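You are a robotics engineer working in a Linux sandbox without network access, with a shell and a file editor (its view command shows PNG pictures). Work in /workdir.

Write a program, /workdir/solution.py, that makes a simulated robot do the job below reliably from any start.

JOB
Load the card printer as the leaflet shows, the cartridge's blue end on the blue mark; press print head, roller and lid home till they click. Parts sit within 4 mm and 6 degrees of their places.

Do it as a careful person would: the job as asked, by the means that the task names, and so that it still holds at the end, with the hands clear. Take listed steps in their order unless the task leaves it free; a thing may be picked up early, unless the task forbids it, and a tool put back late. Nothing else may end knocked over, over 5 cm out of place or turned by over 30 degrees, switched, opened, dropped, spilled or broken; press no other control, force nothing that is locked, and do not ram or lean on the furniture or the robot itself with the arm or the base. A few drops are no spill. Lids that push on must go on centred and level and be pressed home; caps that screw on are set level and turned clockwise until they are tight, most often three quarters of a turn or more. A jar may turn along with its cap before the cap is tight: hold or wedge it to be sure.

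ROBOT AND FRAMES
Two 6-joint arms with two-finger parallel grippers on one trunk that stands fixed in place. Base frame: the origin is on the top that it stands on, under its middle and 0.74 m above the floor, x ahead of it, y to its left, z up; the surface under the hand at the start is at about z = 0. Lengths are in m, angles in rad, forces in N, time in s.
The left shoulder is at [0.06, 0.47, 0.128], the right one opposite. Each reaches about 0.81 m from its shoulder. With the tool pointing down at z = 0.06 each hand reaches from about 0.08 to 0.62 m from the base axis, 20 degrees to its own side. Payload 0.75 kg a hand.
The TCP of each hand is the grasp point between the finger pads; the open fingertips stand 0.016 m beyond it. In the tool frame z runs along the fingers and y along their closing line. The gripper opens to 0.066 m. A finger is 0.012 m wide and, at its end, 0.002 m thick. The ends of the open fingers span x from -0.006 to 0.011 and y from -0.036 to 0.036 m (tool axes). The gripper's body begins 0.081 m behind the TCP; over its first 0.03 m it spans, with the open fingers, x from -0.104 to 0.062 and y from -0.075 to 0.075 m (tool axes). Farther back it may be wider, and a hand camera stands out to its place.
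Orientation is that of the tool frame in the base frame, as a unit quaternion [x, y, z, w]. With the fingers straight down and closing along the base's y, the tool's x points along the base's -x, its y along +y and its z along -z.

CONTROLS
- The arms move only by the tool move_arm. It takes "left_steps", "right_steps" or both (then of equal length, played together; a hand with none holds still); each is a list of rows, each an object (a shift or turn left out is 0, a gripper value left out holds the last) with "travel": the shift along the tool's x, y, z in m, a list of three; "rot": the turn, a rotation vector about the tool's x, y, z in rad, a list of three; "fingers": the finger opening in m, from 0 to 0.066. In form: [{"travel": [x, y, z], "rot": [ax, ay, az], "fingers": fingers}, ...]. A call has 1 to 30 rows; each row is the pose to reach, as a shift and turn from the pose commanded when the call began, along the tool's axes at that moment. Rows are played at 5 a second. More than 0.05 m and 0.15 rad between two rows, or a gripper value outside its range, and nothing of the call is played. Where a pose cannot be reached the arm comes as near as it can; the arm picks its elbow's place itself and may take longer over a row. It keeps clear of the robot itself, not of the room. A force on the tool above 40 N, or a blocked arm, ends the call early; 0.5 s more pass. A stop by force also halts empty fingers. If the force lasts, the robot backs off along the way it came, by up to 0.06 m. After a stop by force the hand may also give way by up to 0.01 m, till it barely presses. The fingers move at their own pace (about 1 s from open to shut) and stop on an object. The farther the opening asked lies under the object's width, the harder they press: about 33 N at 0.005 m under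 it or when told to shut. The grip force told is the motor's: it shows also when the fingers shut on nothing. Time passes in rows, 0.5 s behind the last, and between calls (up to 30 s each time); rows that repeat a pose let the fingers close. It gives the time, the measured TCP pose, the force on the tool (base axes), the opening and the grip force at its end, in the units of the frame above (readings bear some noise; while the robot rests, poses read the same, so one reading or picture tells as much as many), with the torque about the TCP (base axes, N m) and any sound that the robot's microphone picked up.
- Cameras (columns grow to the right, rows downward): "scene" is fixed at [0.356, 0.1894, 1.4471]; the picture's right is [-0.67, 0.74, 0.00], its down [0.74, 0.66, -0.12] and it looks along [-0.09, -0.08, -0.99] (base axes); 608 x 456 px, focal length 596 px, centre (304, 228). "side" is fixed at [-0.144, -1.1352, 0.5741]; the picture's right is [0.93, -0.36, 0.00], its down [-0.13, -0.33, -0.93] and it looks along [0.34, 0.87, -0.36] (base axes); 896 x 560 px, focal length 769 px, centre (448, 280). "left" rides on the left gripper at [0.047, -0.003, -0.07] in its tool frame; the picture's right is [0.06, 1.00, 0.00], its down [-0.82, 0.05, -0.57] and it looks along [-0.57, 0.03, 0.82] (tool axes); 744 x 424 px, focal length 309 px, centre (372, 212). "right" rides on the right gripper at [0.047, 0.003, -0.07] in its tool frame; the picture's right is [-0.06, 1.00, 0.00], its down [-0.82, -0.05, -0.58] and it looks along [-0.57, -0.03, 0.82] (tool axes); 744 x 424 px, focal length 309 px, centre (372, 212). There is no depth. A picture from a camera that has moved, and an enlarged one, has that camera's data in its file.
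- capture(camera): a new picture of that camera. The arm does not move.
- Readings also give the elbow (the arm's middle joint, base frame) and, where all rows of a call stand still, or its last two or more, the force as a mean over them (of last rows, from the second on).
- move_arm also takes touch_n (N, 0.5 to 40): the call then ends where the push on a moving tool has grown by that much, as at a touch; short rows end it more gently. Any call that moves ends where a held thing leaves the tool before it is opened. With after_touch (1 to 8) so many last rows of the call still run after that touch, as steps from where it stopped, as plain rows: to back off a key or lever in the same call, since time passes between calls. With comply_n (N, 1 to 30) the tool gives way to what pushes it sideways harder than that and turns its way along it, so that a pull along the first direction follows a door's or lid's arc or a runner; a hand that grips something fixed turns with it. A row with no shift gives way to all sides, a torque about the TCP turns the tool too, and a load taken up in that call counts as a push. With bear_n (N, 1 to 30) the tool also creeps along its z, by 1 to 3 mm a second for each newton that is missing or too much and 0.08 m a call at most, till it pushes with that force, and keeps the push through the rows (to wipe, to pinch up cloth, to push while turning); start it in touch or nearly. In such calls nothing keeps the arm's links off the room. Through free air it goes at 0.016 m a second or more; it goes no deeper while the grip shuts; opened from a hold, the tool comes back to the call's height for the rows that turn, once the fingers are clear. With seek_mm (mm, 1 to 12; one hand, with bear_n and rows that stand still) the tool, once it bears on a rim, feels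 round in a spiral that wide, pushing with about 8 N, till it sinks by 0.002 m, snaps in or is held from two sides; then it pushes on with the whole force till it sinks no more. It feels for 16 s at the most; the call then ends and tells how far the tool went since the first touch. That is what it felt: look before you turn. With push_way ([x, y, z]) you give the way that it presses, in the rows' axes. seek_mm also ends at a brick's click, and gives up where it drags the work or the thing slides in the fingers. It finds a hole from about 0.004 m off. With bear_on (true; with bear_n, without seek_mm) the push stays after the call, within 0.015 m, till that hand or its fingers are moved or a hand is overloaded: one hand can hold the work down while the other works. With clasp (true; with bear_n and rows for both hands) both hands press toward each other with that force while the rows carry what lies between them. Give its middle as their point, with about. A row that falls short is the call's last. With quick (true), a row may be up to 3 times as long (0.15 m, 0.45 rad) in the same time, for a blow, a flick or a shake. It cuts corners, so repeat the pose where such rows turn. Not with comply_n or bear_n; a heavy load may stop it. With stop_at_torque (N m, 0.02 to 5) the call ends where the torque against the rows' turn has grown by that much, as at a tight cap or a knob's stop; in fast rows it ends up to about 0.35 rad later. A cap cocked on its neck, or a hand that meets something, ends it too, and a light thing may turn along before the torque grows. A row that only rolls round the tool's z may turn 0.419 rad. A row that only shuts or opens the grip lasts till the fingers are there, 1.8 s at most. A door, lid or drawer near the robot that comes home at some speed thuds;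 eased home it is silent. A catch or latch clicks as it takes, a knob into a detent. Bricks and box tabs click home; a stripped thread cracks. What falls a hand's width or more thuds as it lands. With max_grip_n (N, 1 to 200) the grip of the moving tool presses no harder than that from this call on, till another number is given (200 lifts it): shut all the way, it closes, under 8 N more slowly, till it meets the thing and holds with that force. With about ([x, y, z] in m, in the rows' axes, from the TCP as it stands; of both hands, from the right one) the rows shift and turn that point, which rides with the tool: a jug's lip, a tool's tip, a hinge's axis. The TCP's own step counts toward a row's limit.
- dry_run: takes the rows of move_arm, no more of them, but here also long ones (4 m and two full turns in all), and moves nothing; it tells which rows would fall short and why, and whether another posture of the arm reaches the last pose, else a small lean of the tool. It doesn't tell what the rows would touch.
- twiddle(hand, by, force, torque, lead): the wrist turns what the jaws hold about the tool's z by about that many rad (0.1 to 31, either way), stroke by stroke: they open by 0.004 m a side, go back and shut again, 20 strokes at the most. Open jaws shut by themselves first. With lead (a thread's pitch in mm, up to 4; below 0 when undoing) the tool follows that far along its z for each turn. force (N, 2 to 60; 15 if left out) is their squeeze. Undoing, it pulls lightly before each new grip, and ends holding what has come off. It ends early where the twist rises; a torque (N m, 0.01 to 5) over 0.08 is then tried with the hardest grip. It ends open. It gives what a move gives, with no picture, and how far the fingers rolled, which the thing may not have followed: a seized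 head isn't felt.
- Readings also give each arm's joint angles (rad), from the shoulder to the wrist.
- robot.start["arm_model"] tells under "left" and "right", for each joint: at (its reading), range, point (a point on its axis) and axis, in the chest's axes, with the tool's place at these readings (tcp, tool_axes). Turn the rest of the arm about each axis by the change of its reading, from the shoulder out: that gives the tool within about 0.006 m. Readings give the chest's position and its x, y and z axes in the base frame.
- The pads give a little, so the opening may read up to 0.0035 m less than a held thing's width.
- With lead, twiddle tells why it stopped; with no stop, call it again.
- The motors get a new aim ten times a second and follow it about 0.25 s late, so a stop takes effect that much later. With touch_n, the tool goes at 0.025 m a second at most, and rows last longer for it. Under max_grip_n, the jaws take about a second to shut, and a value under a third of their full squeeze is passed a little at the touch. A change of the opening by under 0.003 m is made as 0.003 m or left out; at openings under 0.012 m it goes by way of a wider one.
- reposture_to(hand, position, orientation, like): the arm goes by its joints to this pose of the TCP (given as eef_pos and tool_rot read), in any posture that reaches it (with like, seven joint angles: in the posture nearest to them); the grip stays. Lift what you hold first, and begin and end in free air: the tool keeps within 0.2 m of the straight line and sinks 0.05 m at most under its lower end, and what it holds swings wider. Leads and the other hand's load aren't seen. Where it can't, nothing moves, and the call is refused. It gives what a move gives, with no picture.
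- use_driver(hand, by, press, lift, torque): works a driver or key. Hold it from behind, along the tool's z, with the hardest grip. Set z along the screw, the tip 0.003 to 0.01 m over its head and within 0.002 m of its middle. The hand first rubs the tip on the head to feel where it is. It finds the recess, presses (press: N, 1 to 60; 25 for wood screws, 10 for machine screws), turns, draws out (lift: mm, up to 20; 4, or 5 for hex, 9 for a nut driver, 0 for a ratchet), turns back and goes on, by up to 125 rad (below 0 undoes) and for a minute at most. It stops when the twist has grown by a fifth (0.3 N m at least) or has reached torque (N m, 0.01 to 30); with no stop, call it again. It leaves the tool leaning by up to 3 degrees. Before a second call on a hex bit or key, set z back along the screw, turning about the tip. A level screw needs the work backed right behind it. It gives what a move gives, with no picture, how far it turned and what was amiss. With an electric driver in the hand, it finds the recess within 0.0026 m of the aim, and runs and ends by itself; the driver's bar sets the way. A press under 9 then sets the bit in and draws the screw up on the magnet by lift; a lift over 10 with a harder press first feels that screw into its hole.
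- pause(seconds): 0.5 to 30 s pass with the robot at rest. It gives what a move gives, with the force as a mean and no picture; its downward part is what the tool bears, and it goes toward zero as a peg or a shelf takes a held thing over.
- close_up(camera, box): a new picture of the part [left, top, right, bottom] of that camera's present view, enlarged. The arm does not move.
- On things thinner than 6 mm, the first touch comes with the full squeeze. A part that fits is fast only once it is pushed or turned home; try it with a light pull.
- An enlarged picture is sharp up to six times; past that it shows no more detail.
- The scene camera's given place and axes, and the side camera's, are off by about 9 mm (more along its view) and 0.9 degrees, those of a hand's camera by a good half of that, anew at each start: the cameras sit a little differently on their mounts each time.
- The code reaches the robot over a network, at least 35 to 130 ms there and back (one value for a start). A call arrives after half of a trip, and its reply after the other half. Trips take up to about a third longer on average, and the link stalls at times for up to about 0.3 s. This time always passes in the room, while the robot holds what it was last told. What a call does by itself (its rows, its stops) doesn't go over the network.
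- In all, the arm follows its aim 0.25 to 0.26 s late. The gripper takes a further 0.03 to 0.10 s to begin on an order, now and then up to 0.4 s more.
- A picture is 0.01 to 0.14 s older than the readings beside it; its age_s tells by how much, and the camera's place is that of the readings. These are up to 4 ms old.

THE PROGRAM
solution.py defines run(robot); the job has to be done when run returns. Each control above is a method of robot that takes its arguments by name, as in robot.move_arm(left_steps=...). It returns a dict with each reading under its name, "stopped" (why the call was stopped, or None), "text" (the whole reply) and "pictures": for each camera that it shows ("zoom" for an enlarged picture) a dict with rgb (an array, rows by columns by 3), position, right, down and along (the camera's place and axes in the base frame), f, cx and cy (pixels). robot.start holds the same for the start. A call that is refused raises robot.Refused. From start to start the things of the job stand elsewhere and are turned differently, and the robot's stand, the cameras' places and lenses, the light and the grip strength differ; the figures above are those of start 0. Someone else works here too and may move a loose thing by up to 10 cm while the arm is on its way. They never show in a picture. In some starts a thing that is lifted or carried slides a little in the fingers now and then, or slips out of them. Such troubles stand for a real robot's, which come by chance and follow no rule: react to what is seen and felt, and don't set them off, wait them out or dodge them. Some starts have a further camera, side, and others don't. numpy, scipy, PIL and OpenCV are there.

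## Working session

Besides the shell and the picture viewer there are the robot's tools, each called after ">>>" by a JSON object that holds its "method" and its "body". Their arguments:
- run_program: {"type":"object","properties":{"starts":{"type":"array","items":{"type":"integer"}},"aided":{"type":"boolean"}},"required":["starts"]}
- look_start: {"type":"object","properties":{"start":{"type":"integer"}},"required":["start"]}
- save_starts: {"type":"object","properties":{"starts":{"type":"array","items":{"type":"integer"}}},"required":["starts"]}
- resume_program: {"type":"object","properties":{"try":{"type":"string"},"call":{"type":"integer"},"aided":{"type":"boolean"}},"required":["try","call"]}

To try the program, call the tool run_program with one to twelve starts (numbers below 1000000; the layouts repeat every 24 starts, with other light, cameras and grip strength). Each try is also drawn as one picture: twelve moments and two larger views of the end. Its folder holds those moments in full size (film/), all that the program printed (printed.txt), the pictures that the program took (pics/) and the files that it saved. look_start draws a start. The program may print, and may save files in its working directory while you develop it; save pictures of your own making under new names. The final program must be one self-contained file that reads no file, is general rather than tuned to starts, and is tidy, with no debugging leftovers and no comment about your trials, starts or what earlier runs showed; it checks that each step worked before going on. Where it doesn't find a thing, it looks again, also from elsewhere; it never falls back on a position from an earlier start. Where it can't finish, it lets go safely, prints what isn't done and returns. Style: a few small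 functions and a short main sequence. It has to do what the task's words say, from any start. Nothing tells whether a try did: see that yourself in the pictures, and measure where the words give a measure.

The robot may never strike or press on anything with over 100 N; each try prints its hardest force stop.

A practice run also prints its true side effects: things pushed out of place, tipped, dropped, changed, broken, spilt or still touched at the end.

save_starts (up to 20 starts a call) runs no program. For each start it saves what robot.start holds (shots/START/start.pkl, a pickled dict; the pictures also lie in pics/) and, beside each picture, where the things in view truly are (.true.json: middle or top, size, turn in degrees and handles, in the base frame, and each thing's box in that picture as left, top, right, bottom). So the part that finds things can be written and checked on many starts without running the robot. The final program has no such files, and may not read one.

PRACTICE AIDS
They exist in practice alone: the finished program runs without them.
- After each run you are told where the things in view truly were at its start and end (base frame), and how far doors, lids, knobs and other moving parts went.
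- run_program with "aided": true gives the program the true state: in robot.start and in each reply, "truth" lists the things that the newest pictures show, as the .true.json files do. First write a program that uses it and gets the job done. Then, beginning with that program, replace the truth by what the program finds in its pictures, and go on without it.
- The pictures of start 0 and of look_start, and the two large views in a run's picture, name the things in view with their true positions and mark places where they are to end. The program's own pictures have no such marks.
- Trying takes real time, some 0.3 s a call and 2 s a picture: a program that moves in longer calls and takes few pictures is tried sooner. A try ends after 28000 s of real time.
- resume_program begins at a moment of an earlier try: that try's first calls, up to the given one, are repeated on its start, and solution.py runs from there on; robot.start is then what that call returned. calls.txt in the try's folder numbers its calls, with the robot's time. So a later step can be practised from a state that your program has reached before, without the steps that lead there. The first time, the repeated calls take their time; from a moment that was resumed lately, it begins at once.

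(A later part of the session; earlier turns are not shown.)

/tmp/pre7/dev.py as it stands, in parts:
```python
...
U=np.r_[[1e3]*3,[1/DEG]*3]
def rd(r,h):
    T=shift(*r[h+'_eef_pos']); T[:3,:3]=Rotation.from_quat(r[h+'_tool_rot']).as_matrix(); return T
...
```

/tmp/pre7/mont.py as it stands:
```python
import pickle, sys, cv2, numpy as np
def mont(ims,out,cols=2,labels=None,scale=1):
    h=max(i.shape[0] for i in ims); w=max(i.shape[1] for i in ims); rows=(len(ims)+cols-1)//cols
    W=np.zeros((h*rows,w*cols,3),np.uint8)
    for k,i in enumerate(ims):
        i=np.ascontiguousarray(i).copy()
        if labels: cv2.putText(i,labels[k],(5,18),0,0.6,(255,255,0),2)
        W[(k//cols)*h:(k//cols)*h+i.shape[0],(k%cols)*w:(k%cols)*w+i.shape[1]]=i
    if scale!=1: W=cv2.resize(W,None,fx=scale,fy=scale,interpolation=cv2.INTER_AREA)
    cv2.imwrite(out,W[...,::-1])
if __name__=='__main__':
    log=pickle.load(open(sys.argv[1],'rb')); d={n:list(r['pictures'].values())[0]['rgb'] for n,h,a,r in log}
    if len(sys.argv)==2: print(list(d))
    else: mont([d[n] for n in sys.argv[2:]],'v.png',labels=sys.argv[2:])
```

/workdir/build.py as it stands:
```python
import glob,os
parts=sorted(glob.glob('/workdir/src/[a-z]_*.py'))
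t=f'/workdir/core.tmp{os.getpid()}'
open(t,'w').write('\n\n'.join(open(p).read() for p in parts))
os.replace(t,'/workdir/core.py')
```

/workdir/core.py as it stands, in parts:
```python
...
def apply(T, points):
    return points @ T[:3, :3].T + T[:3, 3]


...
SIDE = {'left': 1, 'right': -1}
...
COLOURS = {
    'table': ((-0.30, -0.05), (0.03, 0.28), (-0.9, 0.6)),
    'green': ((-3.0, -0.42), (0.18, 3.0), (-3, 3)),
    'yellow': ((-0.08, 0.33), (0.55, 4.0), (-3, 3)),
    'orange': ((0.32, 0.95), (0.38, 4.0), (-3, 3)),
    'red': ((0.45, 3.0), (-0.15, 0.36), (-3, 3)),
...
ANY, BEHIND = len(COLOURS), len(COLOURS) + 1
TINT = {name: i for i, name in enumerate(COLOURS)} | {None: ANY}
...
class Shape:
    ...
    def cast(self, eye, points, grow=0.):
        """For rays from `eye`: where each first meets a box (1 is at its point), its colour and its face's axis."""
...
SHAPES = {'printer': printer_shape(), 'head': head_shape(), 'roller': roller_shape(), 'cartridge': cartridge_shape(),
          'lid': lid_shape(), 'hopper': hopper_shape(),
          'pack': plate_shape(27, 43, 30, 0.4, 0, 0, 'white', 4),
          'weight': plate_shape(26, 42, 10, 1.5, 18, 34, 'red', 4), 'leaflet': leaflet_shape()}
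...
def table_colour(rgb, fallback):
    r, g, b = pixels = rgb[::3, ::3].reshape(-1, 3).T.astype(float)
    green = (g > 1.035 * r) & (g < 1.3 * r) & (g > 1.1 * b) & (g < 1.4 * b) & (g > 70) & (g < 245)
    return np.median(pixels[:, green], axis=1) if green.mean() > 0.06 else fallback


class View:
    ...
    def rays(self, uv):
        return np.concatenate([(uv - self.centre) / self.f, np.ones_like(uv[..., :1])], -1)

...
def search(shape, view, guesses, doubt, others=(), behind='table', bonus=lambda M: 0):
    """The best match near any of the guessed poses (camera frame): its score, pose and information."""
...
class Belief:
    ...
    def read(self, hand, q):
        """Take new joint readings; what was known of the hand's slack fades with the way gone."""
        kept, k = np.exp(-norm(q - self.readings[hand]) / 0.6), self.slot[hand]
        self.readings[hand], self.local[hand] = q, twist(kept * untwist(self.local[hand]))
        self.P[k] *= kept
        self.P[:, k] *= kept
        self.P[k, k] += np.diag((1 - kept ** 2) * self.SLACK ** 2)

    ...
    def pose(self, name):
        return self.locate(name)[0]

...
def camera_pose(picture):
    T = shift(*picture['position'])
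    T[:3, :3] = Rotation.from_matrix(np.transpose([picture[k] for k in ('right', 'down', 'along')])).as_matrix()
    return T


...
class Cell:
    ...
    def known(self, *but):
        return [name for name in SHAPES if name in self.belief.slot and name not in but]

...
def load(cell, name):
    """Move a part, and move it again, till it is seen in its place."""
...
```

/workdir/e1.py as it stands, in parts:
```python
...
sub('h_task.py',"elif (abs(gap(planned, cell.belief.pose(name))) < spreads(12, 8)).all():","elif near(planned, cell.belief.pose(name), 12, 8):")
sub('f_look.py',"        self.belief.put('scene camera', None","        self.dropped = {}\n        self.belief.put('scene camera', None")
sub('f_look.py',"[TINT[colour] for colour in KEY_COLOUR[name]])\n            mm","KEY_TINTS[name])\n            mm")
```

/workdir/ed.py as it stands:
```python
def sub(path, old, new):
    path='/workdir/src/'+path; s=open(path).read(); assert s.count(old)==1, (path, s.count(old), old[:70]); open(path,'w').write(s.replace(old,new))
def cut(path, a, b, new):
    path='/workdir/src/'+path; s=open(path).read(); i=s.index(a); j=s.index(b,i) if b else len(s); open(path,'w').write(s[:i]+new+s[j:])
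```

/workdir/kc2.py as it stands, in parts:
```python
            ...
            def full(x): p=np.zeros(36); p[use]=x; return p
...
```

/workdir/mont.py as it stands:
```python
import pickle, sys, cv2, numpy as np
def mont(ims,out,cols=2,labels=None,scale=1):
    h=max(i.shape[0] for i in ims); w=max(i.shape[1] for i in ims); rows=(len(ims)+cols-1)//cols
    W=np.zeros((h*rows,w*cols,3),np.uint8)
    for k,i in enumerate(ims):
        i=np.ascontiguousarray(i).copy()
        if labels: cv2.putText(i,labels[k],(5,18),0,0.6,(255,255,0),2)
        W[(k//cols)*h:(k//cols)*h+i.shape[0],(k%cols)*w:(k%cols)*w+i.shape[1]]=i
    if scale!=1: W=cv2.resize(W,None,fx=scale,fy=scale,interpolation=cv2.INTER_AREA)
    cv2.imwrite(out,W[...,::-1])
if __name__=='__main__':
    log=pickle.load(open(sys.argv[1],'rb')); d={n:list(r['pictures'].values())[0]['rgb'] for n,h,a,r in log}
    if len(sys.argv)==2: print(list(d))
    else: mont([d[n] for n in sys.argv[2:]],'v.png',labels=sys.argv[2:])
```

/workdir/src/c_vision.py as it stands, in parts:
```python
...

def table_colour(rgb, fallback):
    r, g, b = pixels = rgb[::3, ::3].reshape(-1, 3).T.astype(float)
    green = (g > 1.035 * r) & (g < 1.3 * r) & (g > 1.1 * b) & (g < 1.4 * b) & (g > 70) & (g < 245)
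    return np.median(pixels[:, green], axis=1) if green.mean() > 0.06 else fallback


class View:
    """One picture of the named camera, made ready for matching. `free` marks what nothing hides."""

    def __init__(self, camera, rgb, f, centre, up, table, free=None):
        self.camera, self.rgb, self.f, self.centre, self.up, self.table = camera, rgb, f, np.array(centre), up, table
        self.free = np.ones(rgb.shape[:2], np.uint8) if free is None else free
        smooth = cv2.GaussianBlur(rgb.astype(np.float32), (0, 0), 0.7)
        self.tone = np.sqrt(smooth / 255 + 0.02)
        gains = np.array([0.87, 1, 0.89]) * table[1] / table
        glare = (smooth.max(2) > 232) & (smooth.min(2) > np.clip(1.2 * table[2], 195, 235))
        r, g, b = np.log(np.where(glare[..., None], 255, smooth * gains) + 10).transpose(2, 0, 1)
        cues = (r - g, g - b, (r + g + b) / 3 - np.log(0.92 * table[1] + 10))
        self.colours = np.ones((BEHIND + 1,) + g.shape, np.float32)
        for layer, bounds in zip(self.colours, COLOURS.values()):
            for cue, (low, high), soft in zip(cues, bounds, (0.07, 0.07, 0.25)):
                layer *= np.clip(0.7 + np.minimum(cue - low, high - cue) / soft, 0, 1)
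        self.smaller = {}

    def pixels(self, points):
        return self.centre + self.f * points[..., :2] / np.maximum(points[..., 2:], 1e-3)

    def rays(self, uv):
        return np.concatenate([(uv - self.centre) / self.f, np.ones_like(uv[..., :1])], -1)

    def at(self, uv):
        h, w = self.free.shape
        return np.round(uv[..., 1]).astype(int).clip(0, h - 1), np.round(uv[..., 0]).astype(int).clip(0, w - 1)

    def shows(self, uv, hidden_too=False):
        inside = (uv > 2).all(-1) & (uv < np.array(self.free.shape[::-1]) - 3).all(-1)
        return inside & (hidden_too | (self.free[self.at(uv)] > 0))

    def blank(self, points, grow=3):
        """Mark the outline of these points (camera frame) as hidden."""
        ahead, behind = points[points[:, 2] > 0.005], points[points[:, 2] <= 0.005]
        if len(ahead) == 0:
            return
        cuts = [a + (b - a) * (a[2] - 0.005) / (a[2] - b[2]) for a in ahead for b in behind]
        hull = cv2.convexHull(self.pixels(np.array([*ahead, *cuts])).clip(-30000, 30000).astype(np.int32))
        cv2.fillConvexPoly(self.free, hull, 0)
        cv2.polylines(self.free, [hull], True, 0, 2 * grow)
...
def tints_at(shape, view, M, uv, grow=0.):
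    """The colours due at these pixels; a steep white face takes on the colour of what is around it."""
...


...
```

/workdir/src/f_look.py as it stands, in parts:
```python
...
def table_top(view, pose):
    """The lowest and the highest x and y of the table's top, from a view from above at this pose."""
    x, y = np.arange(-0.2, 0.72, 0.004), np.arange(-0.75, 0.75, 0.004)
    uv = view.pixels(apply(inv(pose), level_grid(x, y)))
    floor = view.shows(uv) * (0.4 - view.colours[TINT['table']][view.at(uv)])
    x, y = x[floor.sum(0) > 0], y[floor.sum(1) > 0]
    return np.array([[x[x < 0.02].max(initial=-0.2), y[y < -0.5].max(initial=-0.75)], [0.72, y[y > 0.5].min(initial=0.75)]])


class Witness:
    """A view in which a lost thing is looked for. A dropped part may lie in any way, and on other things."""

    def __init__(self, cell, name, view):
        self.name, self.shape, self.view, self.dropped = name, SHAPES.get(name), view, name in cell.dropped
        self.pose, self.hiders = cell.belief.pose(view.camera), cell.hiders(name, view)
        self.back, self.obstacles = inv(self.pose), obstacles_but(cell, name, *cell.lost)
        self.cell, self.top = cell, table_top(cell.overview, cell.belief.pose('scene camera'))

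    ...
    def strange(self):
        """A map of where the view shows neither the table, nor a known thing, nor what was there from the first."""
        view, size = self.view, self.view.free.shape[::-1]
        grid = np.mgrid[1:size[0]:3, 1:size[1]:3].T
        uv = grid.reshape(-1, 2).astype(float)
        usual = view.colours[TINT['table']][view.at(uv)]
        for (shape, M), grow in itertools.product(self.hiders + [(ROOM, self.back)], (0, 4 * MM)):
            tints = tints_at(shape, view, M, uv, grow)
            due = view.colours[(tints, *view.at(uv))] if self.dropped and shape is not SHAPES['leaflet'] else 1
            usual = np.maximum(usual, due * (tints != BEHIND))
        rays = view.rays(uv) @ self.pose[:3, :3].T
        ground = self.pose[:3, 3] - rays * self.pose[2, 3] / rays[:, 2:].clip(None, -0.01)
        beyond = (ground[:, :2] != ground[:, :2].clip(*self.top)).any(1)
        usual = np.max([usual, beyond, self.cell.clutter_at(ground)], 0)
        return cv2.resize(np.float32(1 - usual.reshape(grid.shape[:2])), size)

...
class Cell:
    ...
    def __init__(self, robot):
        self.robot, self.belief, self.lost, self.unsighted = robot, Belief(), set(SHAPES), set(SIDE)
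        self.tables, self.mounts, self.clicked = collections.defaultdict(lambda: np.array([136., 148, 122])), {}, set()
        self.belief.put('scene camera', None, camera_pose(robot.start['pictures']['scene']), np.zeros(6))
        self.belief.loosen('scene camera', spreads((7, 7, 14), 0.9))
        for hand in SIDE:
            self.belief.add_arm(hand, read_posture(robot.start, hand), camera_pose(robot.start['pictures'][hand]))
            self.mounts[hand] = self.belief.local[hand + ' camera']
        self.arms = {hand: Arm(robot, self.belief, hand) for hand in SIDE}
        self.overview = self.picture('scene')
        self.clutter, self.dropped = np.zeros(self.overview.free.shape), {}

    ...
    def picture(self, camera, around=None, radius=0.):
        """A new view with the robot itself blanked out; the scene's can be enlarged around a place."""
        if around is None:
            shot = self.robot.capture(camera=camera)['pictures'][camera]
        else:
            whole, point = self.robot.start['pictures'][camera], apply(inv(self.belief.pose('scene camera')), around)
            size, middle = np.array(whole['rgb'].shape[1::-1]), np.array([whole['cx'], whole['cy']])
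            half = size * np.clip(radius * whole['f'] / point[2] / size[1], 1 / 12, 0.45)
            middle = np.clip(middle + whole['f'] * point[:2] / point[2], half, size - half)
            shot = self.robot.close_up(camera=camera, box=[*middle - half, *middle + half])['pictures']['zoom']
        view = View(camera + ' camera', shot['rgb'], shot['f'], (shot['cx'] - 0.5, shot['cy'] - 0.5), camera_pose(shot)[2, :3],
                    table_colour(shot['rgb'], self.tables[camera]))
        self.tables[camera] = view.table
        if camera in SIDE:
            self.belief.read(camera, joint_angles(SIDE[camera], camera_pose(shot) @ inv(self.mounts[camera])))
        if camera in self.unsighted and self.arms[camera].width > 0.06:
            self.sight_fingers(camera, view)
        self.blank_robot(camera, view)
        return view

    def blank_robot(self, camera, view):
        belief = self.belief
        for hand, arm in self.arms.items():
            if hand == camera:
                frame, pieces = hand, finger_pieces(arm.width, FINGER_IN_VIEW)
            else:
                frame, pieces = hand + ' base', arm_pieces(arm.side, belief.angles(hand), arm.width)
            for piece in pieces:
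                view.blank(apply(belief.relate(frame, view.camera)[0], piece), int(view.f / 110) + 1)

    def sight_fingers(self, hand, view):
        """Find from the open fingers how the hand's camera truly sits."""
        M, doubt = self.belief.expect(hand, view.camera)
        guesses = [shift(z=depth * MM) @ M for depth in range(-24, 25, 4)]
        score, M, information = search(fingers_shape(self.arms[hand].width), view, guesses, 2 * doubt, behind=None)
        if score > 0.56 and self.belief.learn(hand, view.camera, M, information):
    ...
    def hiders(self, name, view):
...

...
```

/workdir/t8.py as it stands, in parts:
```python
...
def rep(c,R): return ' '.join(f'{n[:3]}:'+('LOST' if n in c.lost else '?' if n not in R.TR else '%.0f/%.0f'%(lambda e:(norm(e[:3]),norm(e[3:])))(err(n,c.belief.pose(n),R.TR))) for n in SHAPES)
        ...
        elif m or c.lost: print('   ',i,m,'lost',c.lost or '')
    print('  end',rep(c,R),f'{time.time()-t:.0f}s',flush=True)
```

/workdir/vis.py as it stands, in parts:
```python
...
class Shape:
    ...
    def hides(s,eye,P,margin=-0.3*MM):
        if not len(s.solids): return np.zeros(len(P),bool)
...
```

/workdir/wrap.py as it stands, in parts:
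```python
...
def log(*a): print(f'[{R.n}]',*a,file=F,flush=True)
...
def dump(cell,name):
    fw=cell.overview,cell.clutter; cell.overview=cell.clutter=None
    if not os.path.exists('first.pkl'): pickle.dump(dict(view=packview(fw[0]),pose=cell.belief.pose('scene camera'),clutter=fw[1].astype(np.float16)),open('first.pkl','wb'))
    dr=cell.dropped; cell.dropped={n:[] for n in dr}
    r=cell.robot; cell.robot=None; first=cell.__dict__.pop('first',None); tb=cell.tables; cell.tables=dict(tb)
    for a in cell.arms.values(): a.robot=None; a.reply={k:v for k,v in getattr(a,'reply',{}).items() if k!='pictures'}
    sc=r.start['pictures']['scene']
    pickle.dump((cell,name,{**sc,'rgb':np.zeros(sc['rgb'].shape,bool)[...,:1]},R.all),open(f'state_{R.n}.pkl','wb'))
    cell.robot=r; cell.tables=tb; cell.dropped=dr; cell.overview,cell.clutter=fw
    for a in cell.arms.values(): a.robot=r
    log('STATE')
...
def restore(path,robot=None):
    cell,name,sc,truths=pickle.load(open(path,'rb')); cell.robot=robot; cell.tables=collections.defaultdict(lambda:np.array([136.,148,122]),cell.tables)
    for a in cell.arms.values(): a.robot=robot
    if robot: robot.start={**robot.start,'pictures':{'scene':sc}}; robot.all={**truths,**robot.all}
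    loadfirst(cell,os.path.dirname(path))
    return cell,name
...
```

```bash
cd /workdir && export OMP_NUM_THREADS=1 && cat > t15.py <<'E'
from dev import *
import glob
def pic(f):
    j=json.load(open(f[:-3]+'json')); j['rgb']=np.ascontiguousarray(cv2.imread(f)[...,::-1]); return j
for run in sys.argv[1:]:
    states=sorted((int(f.split('_')[-1][:-4]),f) for f in glob.glob(f'runs/{run}/state_*.pkl')); out=collections.defaultdict(list)
    for f in sorted(glob.glob(f'runs/{run}/pics/*.png')):
        k,cam=os.path.basename(f)[:-4].split('_')
        if cam=='side' or int(k)<3: continue
        cell=pickle.load(open(([s for n,s in states if n<=int(k)] or [states[0][1]])[-1],'rb'))[0]; p=pic(f); C=camera_pose(p)
        h,w=p['rgb'].shape[:2]; uv=np.mgrid[4:w:8,4:h:8].T.reshape(-1,2); rays=np.c_[(uv-[p['cx'],p['cy']])/p['f'],np.ones(len(uv))]@C[:3,:3].T
        g=C[:3,3]-rays*C[2,3]/rays[:,2:].clip(None,-.01); bare=(abs(g[:,:2]-[.33,0])<[.35,.52]).all(1)
        for n in cell.known():
            B=inv(cell.belief.pose(n)); bare&=np.isinf(SHAPES[n].cast(apply(B,C[:3,3]),apply(B,g),.01)[0])
        if cam in SIDE: bare&=uv[:,1]<150
        px=p['rgb'][uv[:,1],uv[:,0]].astype(float)[bare]; r,gg,b=px.T; px=px[(gg>.92*r)&(gg<1.3*r)&(gg>1.05*b)&(gg<1.45*b)&(gg>70)&(gg<245)]
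        t=table_colour(p['rgb'],np.full(3,np.nan)); m=np.median(px,0) if len(px)>.04*len(uv) else np.full(3,np.nan)
        out[cam].append([m[1],m[1]/m[0],m[1]/m[2],t[1],t[1]/t[0],t[1]/t[2]])
    for cam,a in out.items():
        a=np.array(a); q=np.nanpercentile(a,[5,50,95],axis=0) if np.isfinite(a).any(0).all() else np.nanpercentile(np.nan_to_num(a),[5,50,95],axis=0)
        f=lambda i:' '.join('/'.join(f'{v:.0f}' if j%3==0 else f'{v:.2f}' for v in q[:,j]) for j in range(i,i+3))
        print(run[-2:],cam.ljust(5),len(a),'geo',f(0),np.isnan(a[:,0]).sum(),'| old',f(3),np.isnan(a[:,3]).sum())
E
python t15.py 025_start2{4,7,8,9}
```

```text
24 scene 5 geo 176/179/183 1.07/1.07/1.07 1.19/1.19/1.19 0 | old 172/175/180 1.07/1.07/1.07 1.19/1.19/1.20 0
24 zoom  14 geo 156/176/197 1.05/1.07/1.08 1.17/1.20/1.22 0 | old 153/172/196 1.05/1.07/1.09 1.17/1.20/1.22 0
24 left  65 geo 108/132/158 1.04/1.05/1.08 1.15/1.17/1.19 10 | old 110/133/162 1.05/1.05/1.07 1.15/1.17/1.19 2
24 right 44 geo 158/177/189 1.06/1.07/1.08 1.17/1.18/1.20 2 | old 157/178/189 1.06/1.07/1.08 1.18/1.18/1.20 0
27 scene 3 geo 166/166/168 0.99/1.00/1.00 1.19/1.19/1.20 0 | old 0/0/0 0.00/0.00/0.00 0.00/0.00/0.00 3
27 zoom  14 geo 137/156/165 0.99/1.00/1.01 1.20/1.21/1.24 0 | old 0/0/0 0.00/0.00/0.00 0.00/0.00/0.00 14
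27 left  62 geo 0/132/157 0.00/1.00/1.01 0.00/1.19/1.23 10 | old 0/0/0 0.00/0.00/0.00 0.00/0.00/0.00 62
27 right 37 geo 118/148/171 1.04/1.06/1.08 1.14/1.16/1.18 5 | old 131/147/158 1.06/1.06/1.08 1.15/1.16/1.19 2
28 scene 4 geo 150/152/152 1.14/1.14/1.15 1.12/1.13/1.14 0 | old 140/140/143 1.15/1.16/1.16 1.15/1.15/1.16 0
28 zoom  15 geo 116/144/162 1.13/1.15/1.18 1.11/1.14/1.17 1 | old 115/141/161 1.12/1.15/1.17 1.12/1.14/1.17 0
28 left  47 geo 110/148/163 1.05/1.14/1.16 1.09/1.17/1.20 9 | old 116/147/163 1.11/1.14/1.15 1.15/1.17/1.19 5
28 right 61 geo 85/118/133 1.07/1.08/1.09 1.15/1.16/1.20 5 | old 88/118/132 1.06/1.08/1.09 1.15/1.16/1.19 1
29 scene 4 geo 168/169/171 1.10/1.10/1.10 1.13/1.14/1.14 0 | old 163/163/167 1.10/1.10/1.10 1.14/1.14/1.15 0
29 zoom  14 geo 134/139/150 1.09/1.10/1.12 1.13/1.15/1.17 0 | old 133/137/149 1.09/1.11/1.12 1.13/1.16/1.18 0
29 left  58 geo 143/170/187 1.08/1.10/1.11 1.13/1.15/1.18 5 | old 145/160/188 1.09/1.10/1.10 1.15/1.15/1.18 1
29 right 49 geo 143/182/201 1.10/1.11/1.11 1.14/1.15/1.16 4 | old 153/181/196 1.10/1.11/1.11 1.15/1.15/1.16 0
```

```bash
cd /workdir && export OMP_NUM_THREADS=1 && python - <<'E'
from ed import *
cut('c_vision.py','def table_colour(rgb, fallback):','    def pixels(self, points):','''class View:
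    """One picture of the named camera, made ready for matching. `free` marks what nothing hides."""

    def __init__(self, camera, rgb, f, centre, up, table, free=None):
        self.camera, self.rgb, self.f, self.centre, self.up, self.table = camera, rgb, f, np.array(centre), up, table
        self.free = np.ones(rgb.shape[:2], np.uint8) if free is None else free
        self.smooth = cv2.GaussianBlur(rgb.astype(np.float32), (0, 0), 0.7)
        self.tone, self.smaller = np.sqrt(self.smooth / 255 + 0.02), {}

    @functools.cached_property
    def colours(self):
        """For each colour, a map of how well the pixels agree with it; the table's colour sets the white balance."""
        smooth, table = self.smooth, self.table
        gains = np.array([0.87, 1, 0.89]) * table[1] / table
        glare = (smooth.max(2) > 232) & (smooth.min(2) > np.clip(1.2 * table[2], 195, 235))
        r, g, b = np.log(np.where(glare[..., None], 255, smooth * gains) + 10).transpose(2, 0, 1)
        cues = (r - g, g - b, (r + g + b) / 3 - np.log(0.92 * table[1] + 10))
        colours = np.ones((BEHIND + 1,) + g.shape, np.float32)
        for layer, bounds in zip(colours, COLOURS.values()):
            for cue, (low, high), soft in zip(cues, bounds, (0.07, 0.07, 0.25)):
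                layer *= np.clip(0.7 + np.minimum(cue - low, high - cue) / soft, 0, 1)
        return colours

    def grid(self, step):
        h, w = self.free.shape
        return np.mgrid[step // 2:w:step, step // 2:h:step].T.astype(float)

    def ground(self, uv, pose):
        """Where the rays through these pixels meet the table's plane, if the camera is at that pose."""
        rays = self.rays(uv) @ pose[:3, :3].T
        return pose[:3, 3] - rays * pose[2, 3] / rays[:, 2:].clip(None, -0.01)

''')
sub('f_look.py','''        view, size = self.view, self.view.free.shape[::-1]
        grid = np.mgrid[1:size[0]:3, 1:size[1]:3].T
        uv = grid.reshape(-1, 2).astype(float)
''','''        view, grid = self.view, self.view.grid(3)
        uv = grid.reshape(-1, 2)
''')
sub('f_look.py','''        rays = view.rays(uv) @ self.pose[:3, :3].T
        ground = self.pose[:3, 3] - rays * self.pose[2, 3] / rays[:, 2:].clip(None, -0.01)
''','''        ground = view.ground(uv, self.pose)
''')
sub('f_look.py',"usual.reshape(grid.shape[:2])), size)","usual.reshape(grid.shape[:2])), view.free.shape[::-1])")
cut('f_look.py',"        view = View(camera + ' camera', shot['rgb']","        if camera in SIDE:\n            self.belief.read",'''        lens = shot['f'], (shot['cx'] - 0.5, shot['cy'] - 0.5), camera_pose(shot)[2, :3]
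        view = View(camera + ' camera', shot['rgb'], *lens, self.tables[camera])
''')
sub('f_look.py','''        self.blank_robot(camera, view)
        return view
''','''        self.blank_robot(camera, view)
        self.measure_table(camera, view)
        return View(view.camera, view.rgb, *lens, self.tables[camera], view.free)

    def measure_table(self, camera, view):
        """Find the table's colour in this view. Its hue is learnt for each camera where the top should be bare."""
        uv = view.grid(6).reshape(-1, 2)
        pixels, ground = view.smooth[view.at(uv)] + 0.1, view.ground(uv, self.belief.pose(view.camera))
        hues, lit = pixels / pixels[:, 1:2], view.shows(uv) & (pixels[:, 1] > 70) & (pixels[:, 1] < 245)
        bare = lit & (abs(ground[:, :2] - [0.33, 0]) < [0.35, 0.52]).all(1)
        for shape, M in self.hiders(None, view):
            bare &= tints_at(shape, view, M, uv, 0.01) == BEHIND
        if bare.mean() > 0.1 and (camera == 'scene' or self.known()):
            self.hues[camera].append(np.median(hues[bare], 0))
        alike = lit & (abs(hues / np.median(self.hues[camera] or [np.zeros(3) + 9], 0) - 1) < 0.05).all(1)
        if alike.mean() > 0.06:
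            self.tables[camera] = np.median(pixels[alike], 0)
''')
sub('f_look.py','''        alike = lit & (abs(hues / np.median(self.hues[camera] or [np.zeros(3) + 9], 0) - 1) < 0.05).all(1)
        if alike.mean() > 0.06:
            self.tables[camera] = np.median(pixels[alike], 0)
''','''        if self.hues[camera]:
            alike = lit & (abs(hues / np.median(self.hues[camera], 0) - 1) < 0.05).all(1)
            if alike.mean() > 0.06:
                self.tables[camera] = np.median(pixels[alike], 0)
''')
sub('f_look.py','''        self.tables, self.mounts, self.clicked = collections.defaultdict(lambda: np.array([136., 148, 122])), {}, set()
''','''        self.tables = dict.fromkeys(['scene', *SIDE], np.array([136., 148, 122]))
        self.hues, self.mounts, self.clicked = collections.defaultdict(list), {}, set()
''')
cut('f_look.py',"    floor = view.shows(uv) * (0.4","class Witness",'''    table = view.shows(uv) * (view.colours[TINT['table']][view.at(uv)] - 0.4)
    x, y = x[table.sum(0) > 0], y[table.sum(1) > 0]
    return np.array([[x.min(initial=0), y.min(initial=-0.5)], [0.72, y.max(initial=0.5)]])


''')
s=open('wrap.py').read()
s=s.replace("tb=cell.tables; cell.tables=dict(tb)","").replace("; cell.tables=tb","").replace("; cell.tables=collections.defaultdict(lambda:np.array([136.,148,122]),cell.tables)","").replace("first=cell.__dict__.pop('first',None); \n","first=cell.__dict__.pop('first',None)\n")
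open('wrap.py','w').write(s)
s=open('t8.py').read().replace("""    print('  end',rep(c,R),""","""    print('  end',table_top(c.overview,c.belief.pose('scene camera')).ravel(),[(1/np.median(h,0)[::2]) for h in c.hues.values()],rep(c,R),""")
open('t8.py','w').write(s)
E
grep -n table_colour *.py | grep -v "^core\|^fallback\|^t1[345]"; python build.py; (timeout 550 python t8.py 0 1 2 3 4 5 > a.txt 2>&1 & timeout 550 python t8.py 6 7 8 9 10 11 > b.txt 2>&1; wait; cat a.txt b.txt)
```

```text
dev.py:13:    v=View(name,pic['rgb'],pic['f'],(pic['cx']-.5,pic['cy']-.5),campose(pic)[2,:3],table_colour(pic['rgb'],np.array([136.,148,122]))); v.pose=campose(pic); return v
f1.py:12:        v=View('x',j['rgb'],st['pictures'][hand]['f'],(371.5,211.5),table_colour(j['rgb'],np.array([136.,148,122])))
0 scene  pri 54|27 hea 77|0 rol 72|0 car 66|0 lid 71|28 hop 52|44 pac 83|44 wei 84|0 lea 82|40
  end [-0.11 -0.61  0.72  0.6 ] [array([1.14, 1.15], dtype=float32), array([1.06, 1.23], dtype=float32), array([1.09, 1.21], dtype=float32)] pri:9/0 hea:9/1 rol:11/1 car:10/0 lid:8/0 hop:8/0 pac:11/0 wei:10/0 lea:10/0 19s
1 scene  pri 59|26 hea 68|0 rol 62|20 car 71|0 lid 67|0 hop 59|34 pac 73|50 wei 75|0 lea 70|38
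  end [-0.06 -0.65  0.72  0.66] [array([1.03, 1.19], dtype=float32), array([1.06, 1.23], dtype=float32), array([1.03, 1.26], dtype=float32)] pri:4/0 hea:6/0 rol:4/1 car:6/1 lid:2/0 hop:2/0 pac:6/0 wei:8/0 lea:4/1 19s
2 scene  pri 54|26 hea 64|0 rol 69|0 car 69|0 lid 66|0 hop 66|32 pac 68|56 wei 75|32 lea 79|42
  end [-0.06 -0.63  0.72  0.69] [array([1.09, 1.2 ], dtype=float32), array([1.16, 1.14], dtype=float32), array([1.09, 1.21], dtype=float32)] pri:5/1 hea:1/0 rol:1/0 car:2/0 lid:7/0 hop:5/0 pac:1/0 wei:2/1 lea:4/0 18s
3 scene  pri 56|26 hea 67|0 rol 72|0 car 71|0 lid 66|0 hop 58|34 pac 72|35 wei 78|0 lea 77|48
  end [-0.05 -0.57  0.72  0.66] [array([1.05, 1.23], dtype=float32), array([1.06, 1.24], dtype=float32), array([1.08, 1.21], dtype=float32)] pri:7/0 hea:5/0 rol:9/0 car:9/1 lid:9/0 hop:7/0 pac:8/0 wei:8/1 lea:9/0 18s
4 scene  pri 51|28 hea 73|0 rol 66|0 car 68|0 lid 66|0 hop 60|40 pac 76|49 wei 83|28 lea 79|56
  end [-0.1  -0.66  0.72  0.56] [array([1.06, 1.2 ], dtype=float32), array([1.11, 1.15], dtype=float32), array([1.17, 1.11], dtype=float32)] pri:13/0 hea:12/1 rol:11/1 car:14/0 lid:16/0 hop:13/1 pac:14/0 wei:12/0 lea:16/0 18s
5 scene  pri 58|26 hea 0|63 rol 69|0 car 69|0 lid 62|25 hop 53|30 pac 74|44 wei 74|0 lea 73|46
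  end [-0.06 -0.67  0.72  0.55] [array([1.04, 1.2 ], dtype=float32), array([1.06, 1.22], dtype=float32), array([1.04, 1.23], dtype=float32)] pri:5/1 hea:4/17 rol:3/1 car:3/1 lid:8/0 hop:5/0 pac:2/0 wei:2/1 lea:5/0 18s
6 scene  pri 56|36 hea 62|0 rol 69|21 car 68|0 lid 64|0 hop 59|27 pac 64|46 wei 79|0 lea 76|33
  end [-0.06 -0.59  0.72  0.55] [array([1.05, 1.21], dtype=float32), array([1.11, 1.21], dtype=float32), array([1.03, 1.25], dtype=float32)] pri:4/0 hea:5/0 rol:4/0 car:4/0 lid:3/0 hop:3/0 pac:6/0 wei:4/0 lea:4/0 19s
7 scene  pri 58|0 hea 63|0 rol 73|0 car 70|0 lid 66|23 hop 53|31 pac 74|40 wei 85|0 lea 75|38
  end [-0.06 -0.57  0.72  0.65] [array([1.09, 1.16], dtype=float32), array([1.09, 1.17], dtype=float32), array([1.09, 1.17], dtype=float32)] pri:2/0 hea:3/1 rol:2/1 car:2/0 lid:2/0 hop:1/0 pac:2/0 wei:1/1 lea:4/0 19s
8 scene  pri 54|35 hea 60|0 rol 64|0 car 69|0 lid 65|27 hop 51|37 pac 78|43 wei 76|31 lea 79|31
  end [-0.06 -0.68  0.72  0.55] [array([1.11, 1.13], dtype=float32), array([1.1, 1.2], dtype=float32), array([1.13, 1.16], dtype=float32)] pri:6/1 hea:7/1 rol:4/0 car:7/1 lid:7/0 hop:5/0 pac:6/0 wei:7/0 lea:8/0 19s
9 scene  pri 54|55 hea 64|0 rol 63|0 car 68|0 lid 0|63 hop 0|54 pac 82|37 wei 0|75 lea 73|37
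  end [-0.06 -0.63  0.72  0.59] [array([1.07, 1.18], dtype=float32), array([1.07, 1.21], dtype=float32), array([1.09, 1.19], dtype=float32)] pri:9/1 hea:8/0 rol:7/0 car:9/1 lid:9/0 hop:9/0 pac:7/0 wei:9/0 lea:10/1 19s
10 scene  pri 55|25 hea 59|0 rol 67|0 car 68|0 lid 65|25 hop 56|31 pac 63|48 wei 78|0 lea 78|54
  end [-0.06 -0.58  0.72  0.64] [array([1.04, 1.19], dtype=float32), array([1.1 , 1.18], dtype=float32), array([1.09, 1.18], dtype=float32)] pri:11/1 hea:14/1 rol:13/1 car:8/1 lid:13/1 hop:7/1 pac:11/1 wei:13/1 lea:15/2 18s
11 scene  pri 51|31 hea 66|0 rol 67|0 car 68|0 lid 68|0 hop 54|45 pac 73|43 wei 77|32 lea 75|48
  end [-0.06 -0.67  0.72  0.56] [array([1.11, 1.15], dtype=float32), array([1.12, 1.19], dtype=float32), array([1.11, 1.15], dtype=float32)] pri:2/0 hea:5/1 rol:3/0 car:3/1 lid:3/0 hop:1/0 pac:4/1 wei:4/0 lea:3/0 19s
```

```bash
cd /workdir && python - <<'E'
s=open('dev.py').read()
s=s.replace("def rd(r,h):","""def table_colour(rgb, fallback):
    r, g, b = pixels = rgb[::3, ::3].reshape(-1, 3).T.astype(float)
    green = (g > .98 * r) & (g < 1.3 * r) & (g > 1.1 * b) & (g < 1.4 * b) & (g > 70) & (g < 245)
    return np.median(pixels[:, green], axis=1) if green.mean() > 0.06 else fallback
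def rd(r,h):""",1)
open('dev.py','w').write(s)
E
cat > res.py <<'E'
# res.py RUNPREFIX : verdict from the last truth in the traces
import sys,glob,re,ast,numpy as np
W=dict(head=(85,75),roller=(-3,82),cartridge=(85,91),lid=(65,126),hopper=(-110,88),pack=(-110,79),weight=(-110,111))
for d in sorted(glob.glob(f'/workdir/runs/{sys.argv[1]}*/trace.txt'),key=lambda d:(d.split('_')[0],int(d.split('start')[1].split('/')[0]))):
    t=open(d).read(); T={m[1]:(np.array(ast.literal_eval(m[2]))*1e3,float(m[3]),float(m[4])) for m in re.finditer(r'truth (\w+) (\[.*\]) (\S+) (\S+)',t)}
    if 'printer' not in T: print(d,'no end'); continue
    P=T['printer'][0]; bad=[n for n,(y,z) in W.items() if (abs(T[n][0]-[P[0],P[1]+y,z])>[3,3,1.5]).any() or T[n][2]>3 or abs(abs(T[n][1])-90)>5 or n=='cartridge' and T[n][1]>0]
    c=lambda p:len(re.findall(p,t))
    print(d.split('/')[-2],'OK ' if not bad and 'HOPELESS' not in t else f'BAD {bad}','plans',c(r'\] PLAN'),'troubles',c('TROUBLE'),'fell',c('  fell'),'moved',c('MOVED'),'examine',c('EXAMINE'),'noplan',c('NO PLAN'),'error'*c('Traceback'),re.search(r'real \d+s',t)[0])
E
python res.py 025; python -c "import wrap"
```

```text
025_start24 OK  plans 14 troubles 1 fell 1 moved 0 examine 1 noplan 0  real 1253s
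025_start25 OK  plans 12 troubles 0 fell 0 moved 0 examine 1 noplan 0  real 1099s
025_start26 BAD ['hopper', 'pack', 'weight'] plans 6 troubles 0 fell 0 moved 0 examine 5 noplan 4  real 1761s
025_start27 OK  plans 12 troubles 0 fell 0 moved 0 examine 0 noplan 0  real 1065s
025_start28 OK  plans 13 troubles 0 fell 0 moved 1 examine 2 noplan 0  real 1478s
025_start29 OK  plans 13 troubles 0 fell 0 moved 0 examine 2 noplan 0  real 1518s
```

>>> {"method": "run_program", "body": {"starts": [26,30,31,32,33,34,35,48,49,51], "aided": true}}

```text
start 26: the program ran to its end; ended at 837 s after 359 calls; force stops 0; side effects: none; picture: runs/026_start26/film.png
truly, at the start (base frame, m): ribbon cartridge middle [0.417, 0.221, 0.031], turned 7.0 degrees; card hopper middle [0.112, -0.141, 0.028], turned -85.0 degrees; blank card pack middle [0.358, 0.446, 0.015], turned -148.0 degrees; card weight middle [0.615, 0.306, 0.017], turned -121.0 degrees; print head middle [0.31, 0.283, 0.012], turned -173.0 degrees; cleaning roller middle [0.222, 0.247, 0.01], turned 93.0 degrees; printer lid middle [0.402, -0.4, 0.028], turned 98.0 degrees; card printer middle [0.355, -0.015, 0.053], turned -90.0 degrees; card printer leaflet middle [0.612, -0.014, 0.133], turned -92.0 degrees
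truly, at the end (base frame, m): ribbon cartridge middle [0.356, 0.07, 0.091], turned -90.0 degrees; card hopper middle [0.355, -0.126, 0.088], turned 90.0 degrees; blank card pack middle [0.355, -0.126, 0.079], turned 89.0 degrees; card weight middle [0.357, -0.126, 0.111], turned -91.0 degrees; print head middle [0.355, 0.07, 0.075], turned -90.0 degrees; printer lid middle [0.355, 0.05, 0.126], turned -90.0 degrees

start 30: the program ran to its end; ended at 962 s after 397 calls; force stops 0; side effects: none; picture: runs/026_start30/film.png
truly, at the start (base frame, m): ribbon cartridge middle [0.406, 0.221, 0.031], turned -82.0 degrees; card hopper middle [0.16, -0.06, 0.028], turned -50.0 degrees; blank card pack middle [0.335, 0.377, 0.015], turned -159.0 degrees; card weight middle [0.267, 0.206, 0.017], turned -17.0 degrees; print head middle [0.137, 0.202, 0.012], turned -127.0 degrees; cleaning roller middle [0.177, 0.107, 0.01], turned -179.0 degrees; printer lid middle [0.33, -0.398, 0.028], turned -120.0 degrees; card printer middle [0.355, -0.065, 0.053], turned -90.0 degrees; card printer leaflet middle [0.569, -0.119, 0.133], turned -91.0 degrees
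truly, at the end (base frame, m): ribbon cartridge middle [0.355, 0.02, 0.091], turned -90.0 degrees; card hopper middle [0.356, -0.176, 0.088], turned 90.0 degrees; blank card pack middle [0.356, -0.176, 0.079], turned -90.0 degrees; card weight middle [0.357, -0.176, 0.111], turned 91.0 degrees; print head middle [0.355, 0.02, 0.075], turned 90.0 degrees; cleaning roller middle [0.355, -0.068, 0.082], turned 90.0 degrees; printer lid middle [0.355, 0.0, 0.126], turned 90.0 degrees

start 31: the program ran to its end; ended at 936 s after 432 calls; force stops 0; side effects: none; picture: runs/026_start31/film.png
truly, at the start (base frame, m): ribbon cartridge middle [0.338, 0.322, 0.031], turned -126.0 degrees; card hopper middle [0.179, -0.153, 0.028], turned 123.0 degrees; blank card pack middle [0.517, 0.387, 0.015], turned -23.0 degrees; card weight middle [0.107, 0.169, 0.017], turned 167.0 degrees; print head middle [0.269, 0.514, 0.012], turned -159.0 degrees; cleaning roller middle [0.155, 0.336, 0.01], turned -171.0 degrees; printer lid middle [0.417, -0.329, 0.028], turned 8.0 degrees; card printer middle [0.355, 0.035, 0.053], turned -90.0 degrees; card printer leaflet middle [0.569, 0.05, 0.133], turned -97.0 degrees
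truly, at the end (base frame, m): ribbon cartridge middle [0.355, 0.12, 0.091], turned -90.0 degrees; card hopper middle [0.356, -0.076, 0.088], turned -90.0 degrees; blank card pack middle [0.355, -0.075, 0.079], turned 90.0 degrees; card weight middle [0.356, -0.077, 0.111], turned -90.0 degrees; print head middle [0.355, 0.12, 0.075], turned -90.0 degrees; cleaning roller middle [0.355, 0.032, 0.082], turned 90.0 degrees; printer lid middle [0.355, 0.1, 0.126], turned 90.0 degrees

start 32: the program ran to its end; ended at 984 s after 403 calls; force stops 0; side effects: none; picture: runs/026_start32/film.png
truly, at the start (base frame, m): ribbon cartridge middle [0.384, 0.211, 0.031], turned -18.0 degrees; card hopper middle [0.169, -0.117, 0.028], turned 91.0 degrees; blank card pack middle [0.195, 0.195, 0.015], turned -59.0 degrees; card weight middle [0.4, 0.332, 0.017], turned 16.0 degrees; print head middle [0.486, -0.078, 0.012], turned -20.0 degrees; cleaning roller middle [0.153, 0.047, 0.01], turned 15.0 degrees; printer lid middle [0.398, -0.387, 0.028], turned 169.0 degrees; card printer middle [0.355, -0.065, 0.053], turned -90.0 degrees; card printer leaflet middle [0.625, -0.045, 0.133], turned -90.0 degrees
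truly, at the end (base frame, m): ribbon cartridge middle [0.355, 0.02, 0.091], turned -90.0 degrees; card hopper middle [0.356, -0.175, 0.088], turned 90.0 degrees; blank card pack middle [0.356, -0.175, 0.079], turned 90.0 degrees; card weight middle [0.355, -0.176, 0.111], turned -90.0 degrees; print head middle [0.355, 0.02, 0.075], turned 90.0 degrees; cleaning roller middle [0.355, -0.068, 0.082], turned -90.0 degrees; printer lid middle [0.355, 0.0, 0.126], turned 90.0 degrees

start 33: the program ran to its end; ended at 1068 s after 401 calls; force stops 0; side effects: none; picture: runs/026_start33/film.png
truly, at the start (base frame, m): ribbon cartridge middle [0.404, 0.28, 0.031], turned -17.0 degrees; card hopper middle [0.185, -0.198, 0.028], turned 76.0 degrees; blank card pack middle [0.139, 0.201, 0.015], turned 75.0 degrees; card weight middle [0.402, 0.414, 0.017], turned -37.0 degrees; print head middle [0.238, 0.116, 0.012], turned -160.0 degrees; cleaning roller middle [0.147, 0.319, 0.01], turned 113.0 degrees; printer lid middle [0.428, -0.375, 0.028], turned -36.0 degrees; card printer middle [0.355, -0.015, 0.053], turned -90.0 degrees; card printer leaflet middle [0.606, 0.015, 0.133], turned -90.0 degrees
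truly, at the end (base frame, m): ribbon cartridge middle [0.354, 0.071, 0.091], turned -90.0 degrees; card hopper middle [0.355, -0.125, 0.088], turned -90.0 degrees; blank card pack middle [0.356, -0.124, 0.079], turned -90.0 degrees; card weight middle [0.354, -0.126, 0.111], turned -90.0 degrees; print head middle [0.355, 0.07, 0.075], turned 90.0 degrees; cleaning roller middle [0.355, -0.018, 0.082], turned 90.0 degrees; printer lid middle [0.355, 0.05, 0.126], turned 90.0 degrees

start 34: the program ran to its end; ended at 922 s after 385 calls; force stops 0; side effects: none; picture: runs/026_start34/film.png
truly, at the start (base frame, m): ribbon cartridge middle [0.169, 0.242, 0.031], turned 6.0 degrees; card hopper middle [0.179, -0.085, 0.028], turned 5.0 degrees; blank card pack middle [0.218, 0.473, 0.015], turned 116.0 degrees; card weight middle [0.391, 0.292, 0.017], turned 180.0 degrees; print head middle [0.532, 0.316, 0.012], turned 167.0 degrees; cleaning roller middle [0.311, 0.388, 0.01], turned -93.0 degrees; printer lid middle [0.459, -0.331, 0.028], turned 166.0 degrees; card printer middle [0.355, 0.035, 0.053], turned -90.0 degrees
truly, at the end (base frame, m): ribbon cartridge middle [0.355, 0.12, 0.091], turned -90.0 degrees; card hopper middle [0.356, -0.076, 0.088], turned 90.0 degrees; blank card pack middle [0.356, -0.076, 0.079], turned 90.0 degrees; card weight middle [0.357, -0.074, 0.111], turned -90.0 degrees; print head middle [0.355, 0.12, 0.075], turned -90.0 degrees; cleaning roller middle [0.355, 0.032, 0.082], turned 90.0 degrees; printer lid middle [0.355, 0.1, 0.126], turned -90.0 degrees

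start 35: the program ran to its end; ended at 862 s after 372 calls; force stops 0; side effects: none; picture: runs/026_start35/film.png
truly, at the start (base frame, m): ribbon cartridge middle [0.446, 0.216, 0.031], turned 89.0 degrees; card hopper middle [0.224, -0.337, 0.028], turned -95.0 degrees; blank card pack middle [0.373, 0.412, 0.015], turned -174.0 degrees; card weight middle [0.29, 0.269, 0.017], turned 3.0 degrees; print head middle [0.603, 0.336, 0.012], turned 178.0 degrees; cleaning roller middle [0.215, 0.156, 0.01], turned -16.0 degrees; printer lid middle [0.542, -0.419, 0.028], turned -11.0 degrees; card printer middle [0.355, -0.065, 0.053], turned -90.0 degrees; card printer leaflet middle [0.621, -0.068, 0.133], turned -89.0 degrees
truly, at the end (base frame, m): ribbon cartridge middle [0.355, 0.021, 0.091], turned -90.0 degrees; card hopper middle [0.355, -0.176, 0.088], turned 90.0 degrees; blank card pack middle [0.355, -0.176, 0.079], turned 90.0 degrees; card weight middle [0.355, -0.174, 0.111], turned -90.0 degrees; print head middle [0.355, 0.02, 0.075], turned 90.0 degrees; cleaning roller middle [0.355, -0.068, 0.082], turned -90.0 degrees; printer lid middle [0.355, 0.0, 0.126], turned 90.0 degrees

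start 48: the program ran to its end; ended at 876 s after 392 calls; force stops 0; side effects: none; picture: runs/026_start48/film.png
truly, at the start (base frame, m): ribbon cartridge middle [0.349, 0.266, 0.031], turned -5.0 degrees; card hopper middle [0.162, -0.159, 0.028], turned 96.0 degrees; blank card pack middle [0.255, 0.377, 0.015], turned -41.0 degrees; card weight middle [0.118, 0.225, 0.017], turned 6.0 degrees; print head middle [0.413, 0.098, 0.012], turned -174.0 degrees; cleaning roller middle [0.559, 0.336, 0.01], turned 46.0 degrees; printer lid middle [0.328, -0.341, 0.028], turned -93.0 degrees; card printer middle [0.305, -0.015, 0.053], turned -90.0 degrees; card printer leaflet middle [0.564, 0.01, 0.133], turned -86.0 degrees
truly, at the end (base frame, m): ribbon cartridge middle [0.305, 0.07, 0.091], turned -90.0 degrees; card hopper middle [0.305, -0.126, 0.088], turned -90.0 degrees; blank card pack middle [0.304, -0.126, 0.079], turned 90.0 degrees; card weight middle [0.305, -0.127, 0.111], turned 90.0 degrees; print head middle [0.305, 0.07, 0.075], turned -90.0 degrees; cleaning roller middle [0.305, -0.018, 0.082], turned 90.0 degrees; printer lid middle [0.305, 0.05, 0.126], turned 90.0 degrees

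start 49: the program did not end by itself; ended at 26 s after 19 calls; force stops 0; side effects: none; picture: runs/026_start49/film.png
truly, at the start (base frame, m): ribbon cartridge middle [0.411, 0.225, 0.031], turned -83.0 degrees; card hopper middle [0.188, -0.2, 0.028], turned 140.0 degrees; blank card pack middle [0.167, 0.267, 0.015], turned 108.0 degrees; card weight middle [0.323, 0.387, 0.017], turned 88.0 degrees; print head middle [0.171, 0.147, 0.012], turned 83.0 degrees; cleaning roller middle [0.184, -0.05, 0.01], turned -40.0 degrees; printer lid middle [0.487, -0.388, 0.028], turned 79.0 degrees; card printer middle [0.355, -0.065, 0.053], turned -90.0 degrees; card printer leaflet middle [0.605, -0.036, 0.133], turned -87.0 degrees
truly, at the end (base frame, m): ribbon cartridge middle [0.411, 0.225, 0.031], turned -83.0 degrees; card hopper middle [0.188, -0.2, 0.028], turned 140.0 degrees; blank card pack middle [0.167, 0.267, 0.015], turned 108.0 degrees; card weight middle [0.323, 0.387, 0.017], turned 88.0 degrees; print head middle [0.171, 0.147, 0.012], turned 83.0 degrees; cleaning roller middle [0.184, -0.05, 0.01], turned -40.0 degrees; printer lid middle [0.487, -0.388, 0.028], turned 79.0 degrees

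start 51: the program ran to its end; ended at 852 s after 383 calls; force stops 0; side effects: none; picture: runs/026_start51/film.png
truly, at the start (base frame, m): ribbon cartridge middle [0.561, 0.34, 0.031], turned 77.0 degrees; card hopper middle [0.116, -0.07, 0.028], turned 145.0 degrees; blank card pack middle [0.386, 0.304, 0.015], turned -64.0 degrees; card weight middle [0.487, 0.113, 0.017], turned 101.0 degrees; print head middle [0.168, 0.316, 0.012], turned -140.0 degrees; cleaning roller middle [0.599, 0.456, 0.01], turned 99.0 degrees; printer lid middle [0.444, -0.347, 0.028], turned 96.0 degrees; card printer middle [0.355, 0.035, 0.053], turned -90.0 degrees; card printer leaflet middle [0.634, 0.04, 0.133], turned -90.0 degrees
truly, at the end (base frame, m): ribbon cartridge middle [0.355, 0.12, 0.091], turned -90.0 degrees; card hopper middle [0.355, -0.076, 0.088], turned 90.0 degrees; blank card pack middle [0.356, -0.075, 0.079], turned -91.0 degrees; card weight middle [0.355, -0.078, 0.111], turned 89.0 degrees; print head middle [0.355, 0.12, 0.075], turned -90.0 degrees; cleaning roller middle [0.355, 0.032, 0.082], turned 90.0 degrees; printer lid middle [0.355, 0.1, 0.126], turned -90.0 degrees
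```

```bash
cd /workdir; python res.py 026; ls runs/026_start49; cat runs/026_start49/printed.txt | tail -20; cat runs/026_start49/trace.txt | cut -c1-400; tail -5 runs/026_start49/calls.txt; free -m; nproc; dmesg 2>/dev/null | tail -5; cat /sys/fs/cgroup/memory.max /sys/fs/cgroup/memory.events /sys/fs/cgroup/memory.peak 2>/dev/null
```

```text
026_start26 OK  plans 11 troubles 0 fell 0 moved 0 examine 0 noplan 0  real 1264s
026_start30 OK  plans 13 troubles 0 fell 0 moved 2 examine 1 noplan 0  real 1416s
026_start31 OK  plans 14 troubles 0 fell 0 moved 0 examine 0 noplan 0  real 1330s
026_start32 OK  plans 13 troubles 0 fell 0 moved 0 examine 0 noplan 0  real 1455s
026_start33 OK  plans 13 troubles 1 fell 0 moved 1 examine 2 noplan 0  real 1722s
026_start34 OK  plans 12 troubles 0 fell 0 moved 0 examine 0 noplan 0  real 1340s
026_start35 OK  plans 12 troubles 0 fell 0 moved 0 examine 0 noplan 0  real 1275s
026_start48 OK  plans 13 troubles 0 fell 0 moved 0 examine 0 noplan 0  real 1332s
/workdir/runs/026_start49/trace.txt no end
026_start51 OK  plans 12 troubles 0 fell 0 moved 0 examine 0 noplan 0  real 1288s
calls.txt
film
film.png
pics
printed.txt
solution.py
trace.txt
15 23.2 s close_up
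16 23.8 s close_up
17 24.6 s close_up
18 25.1 s close_up
19 25.6 s close_up
               total        used        free      shared  buff/cache   available
Mem:            3984         361        3620          13         238        3622
Swap:              0           0           0
2
```

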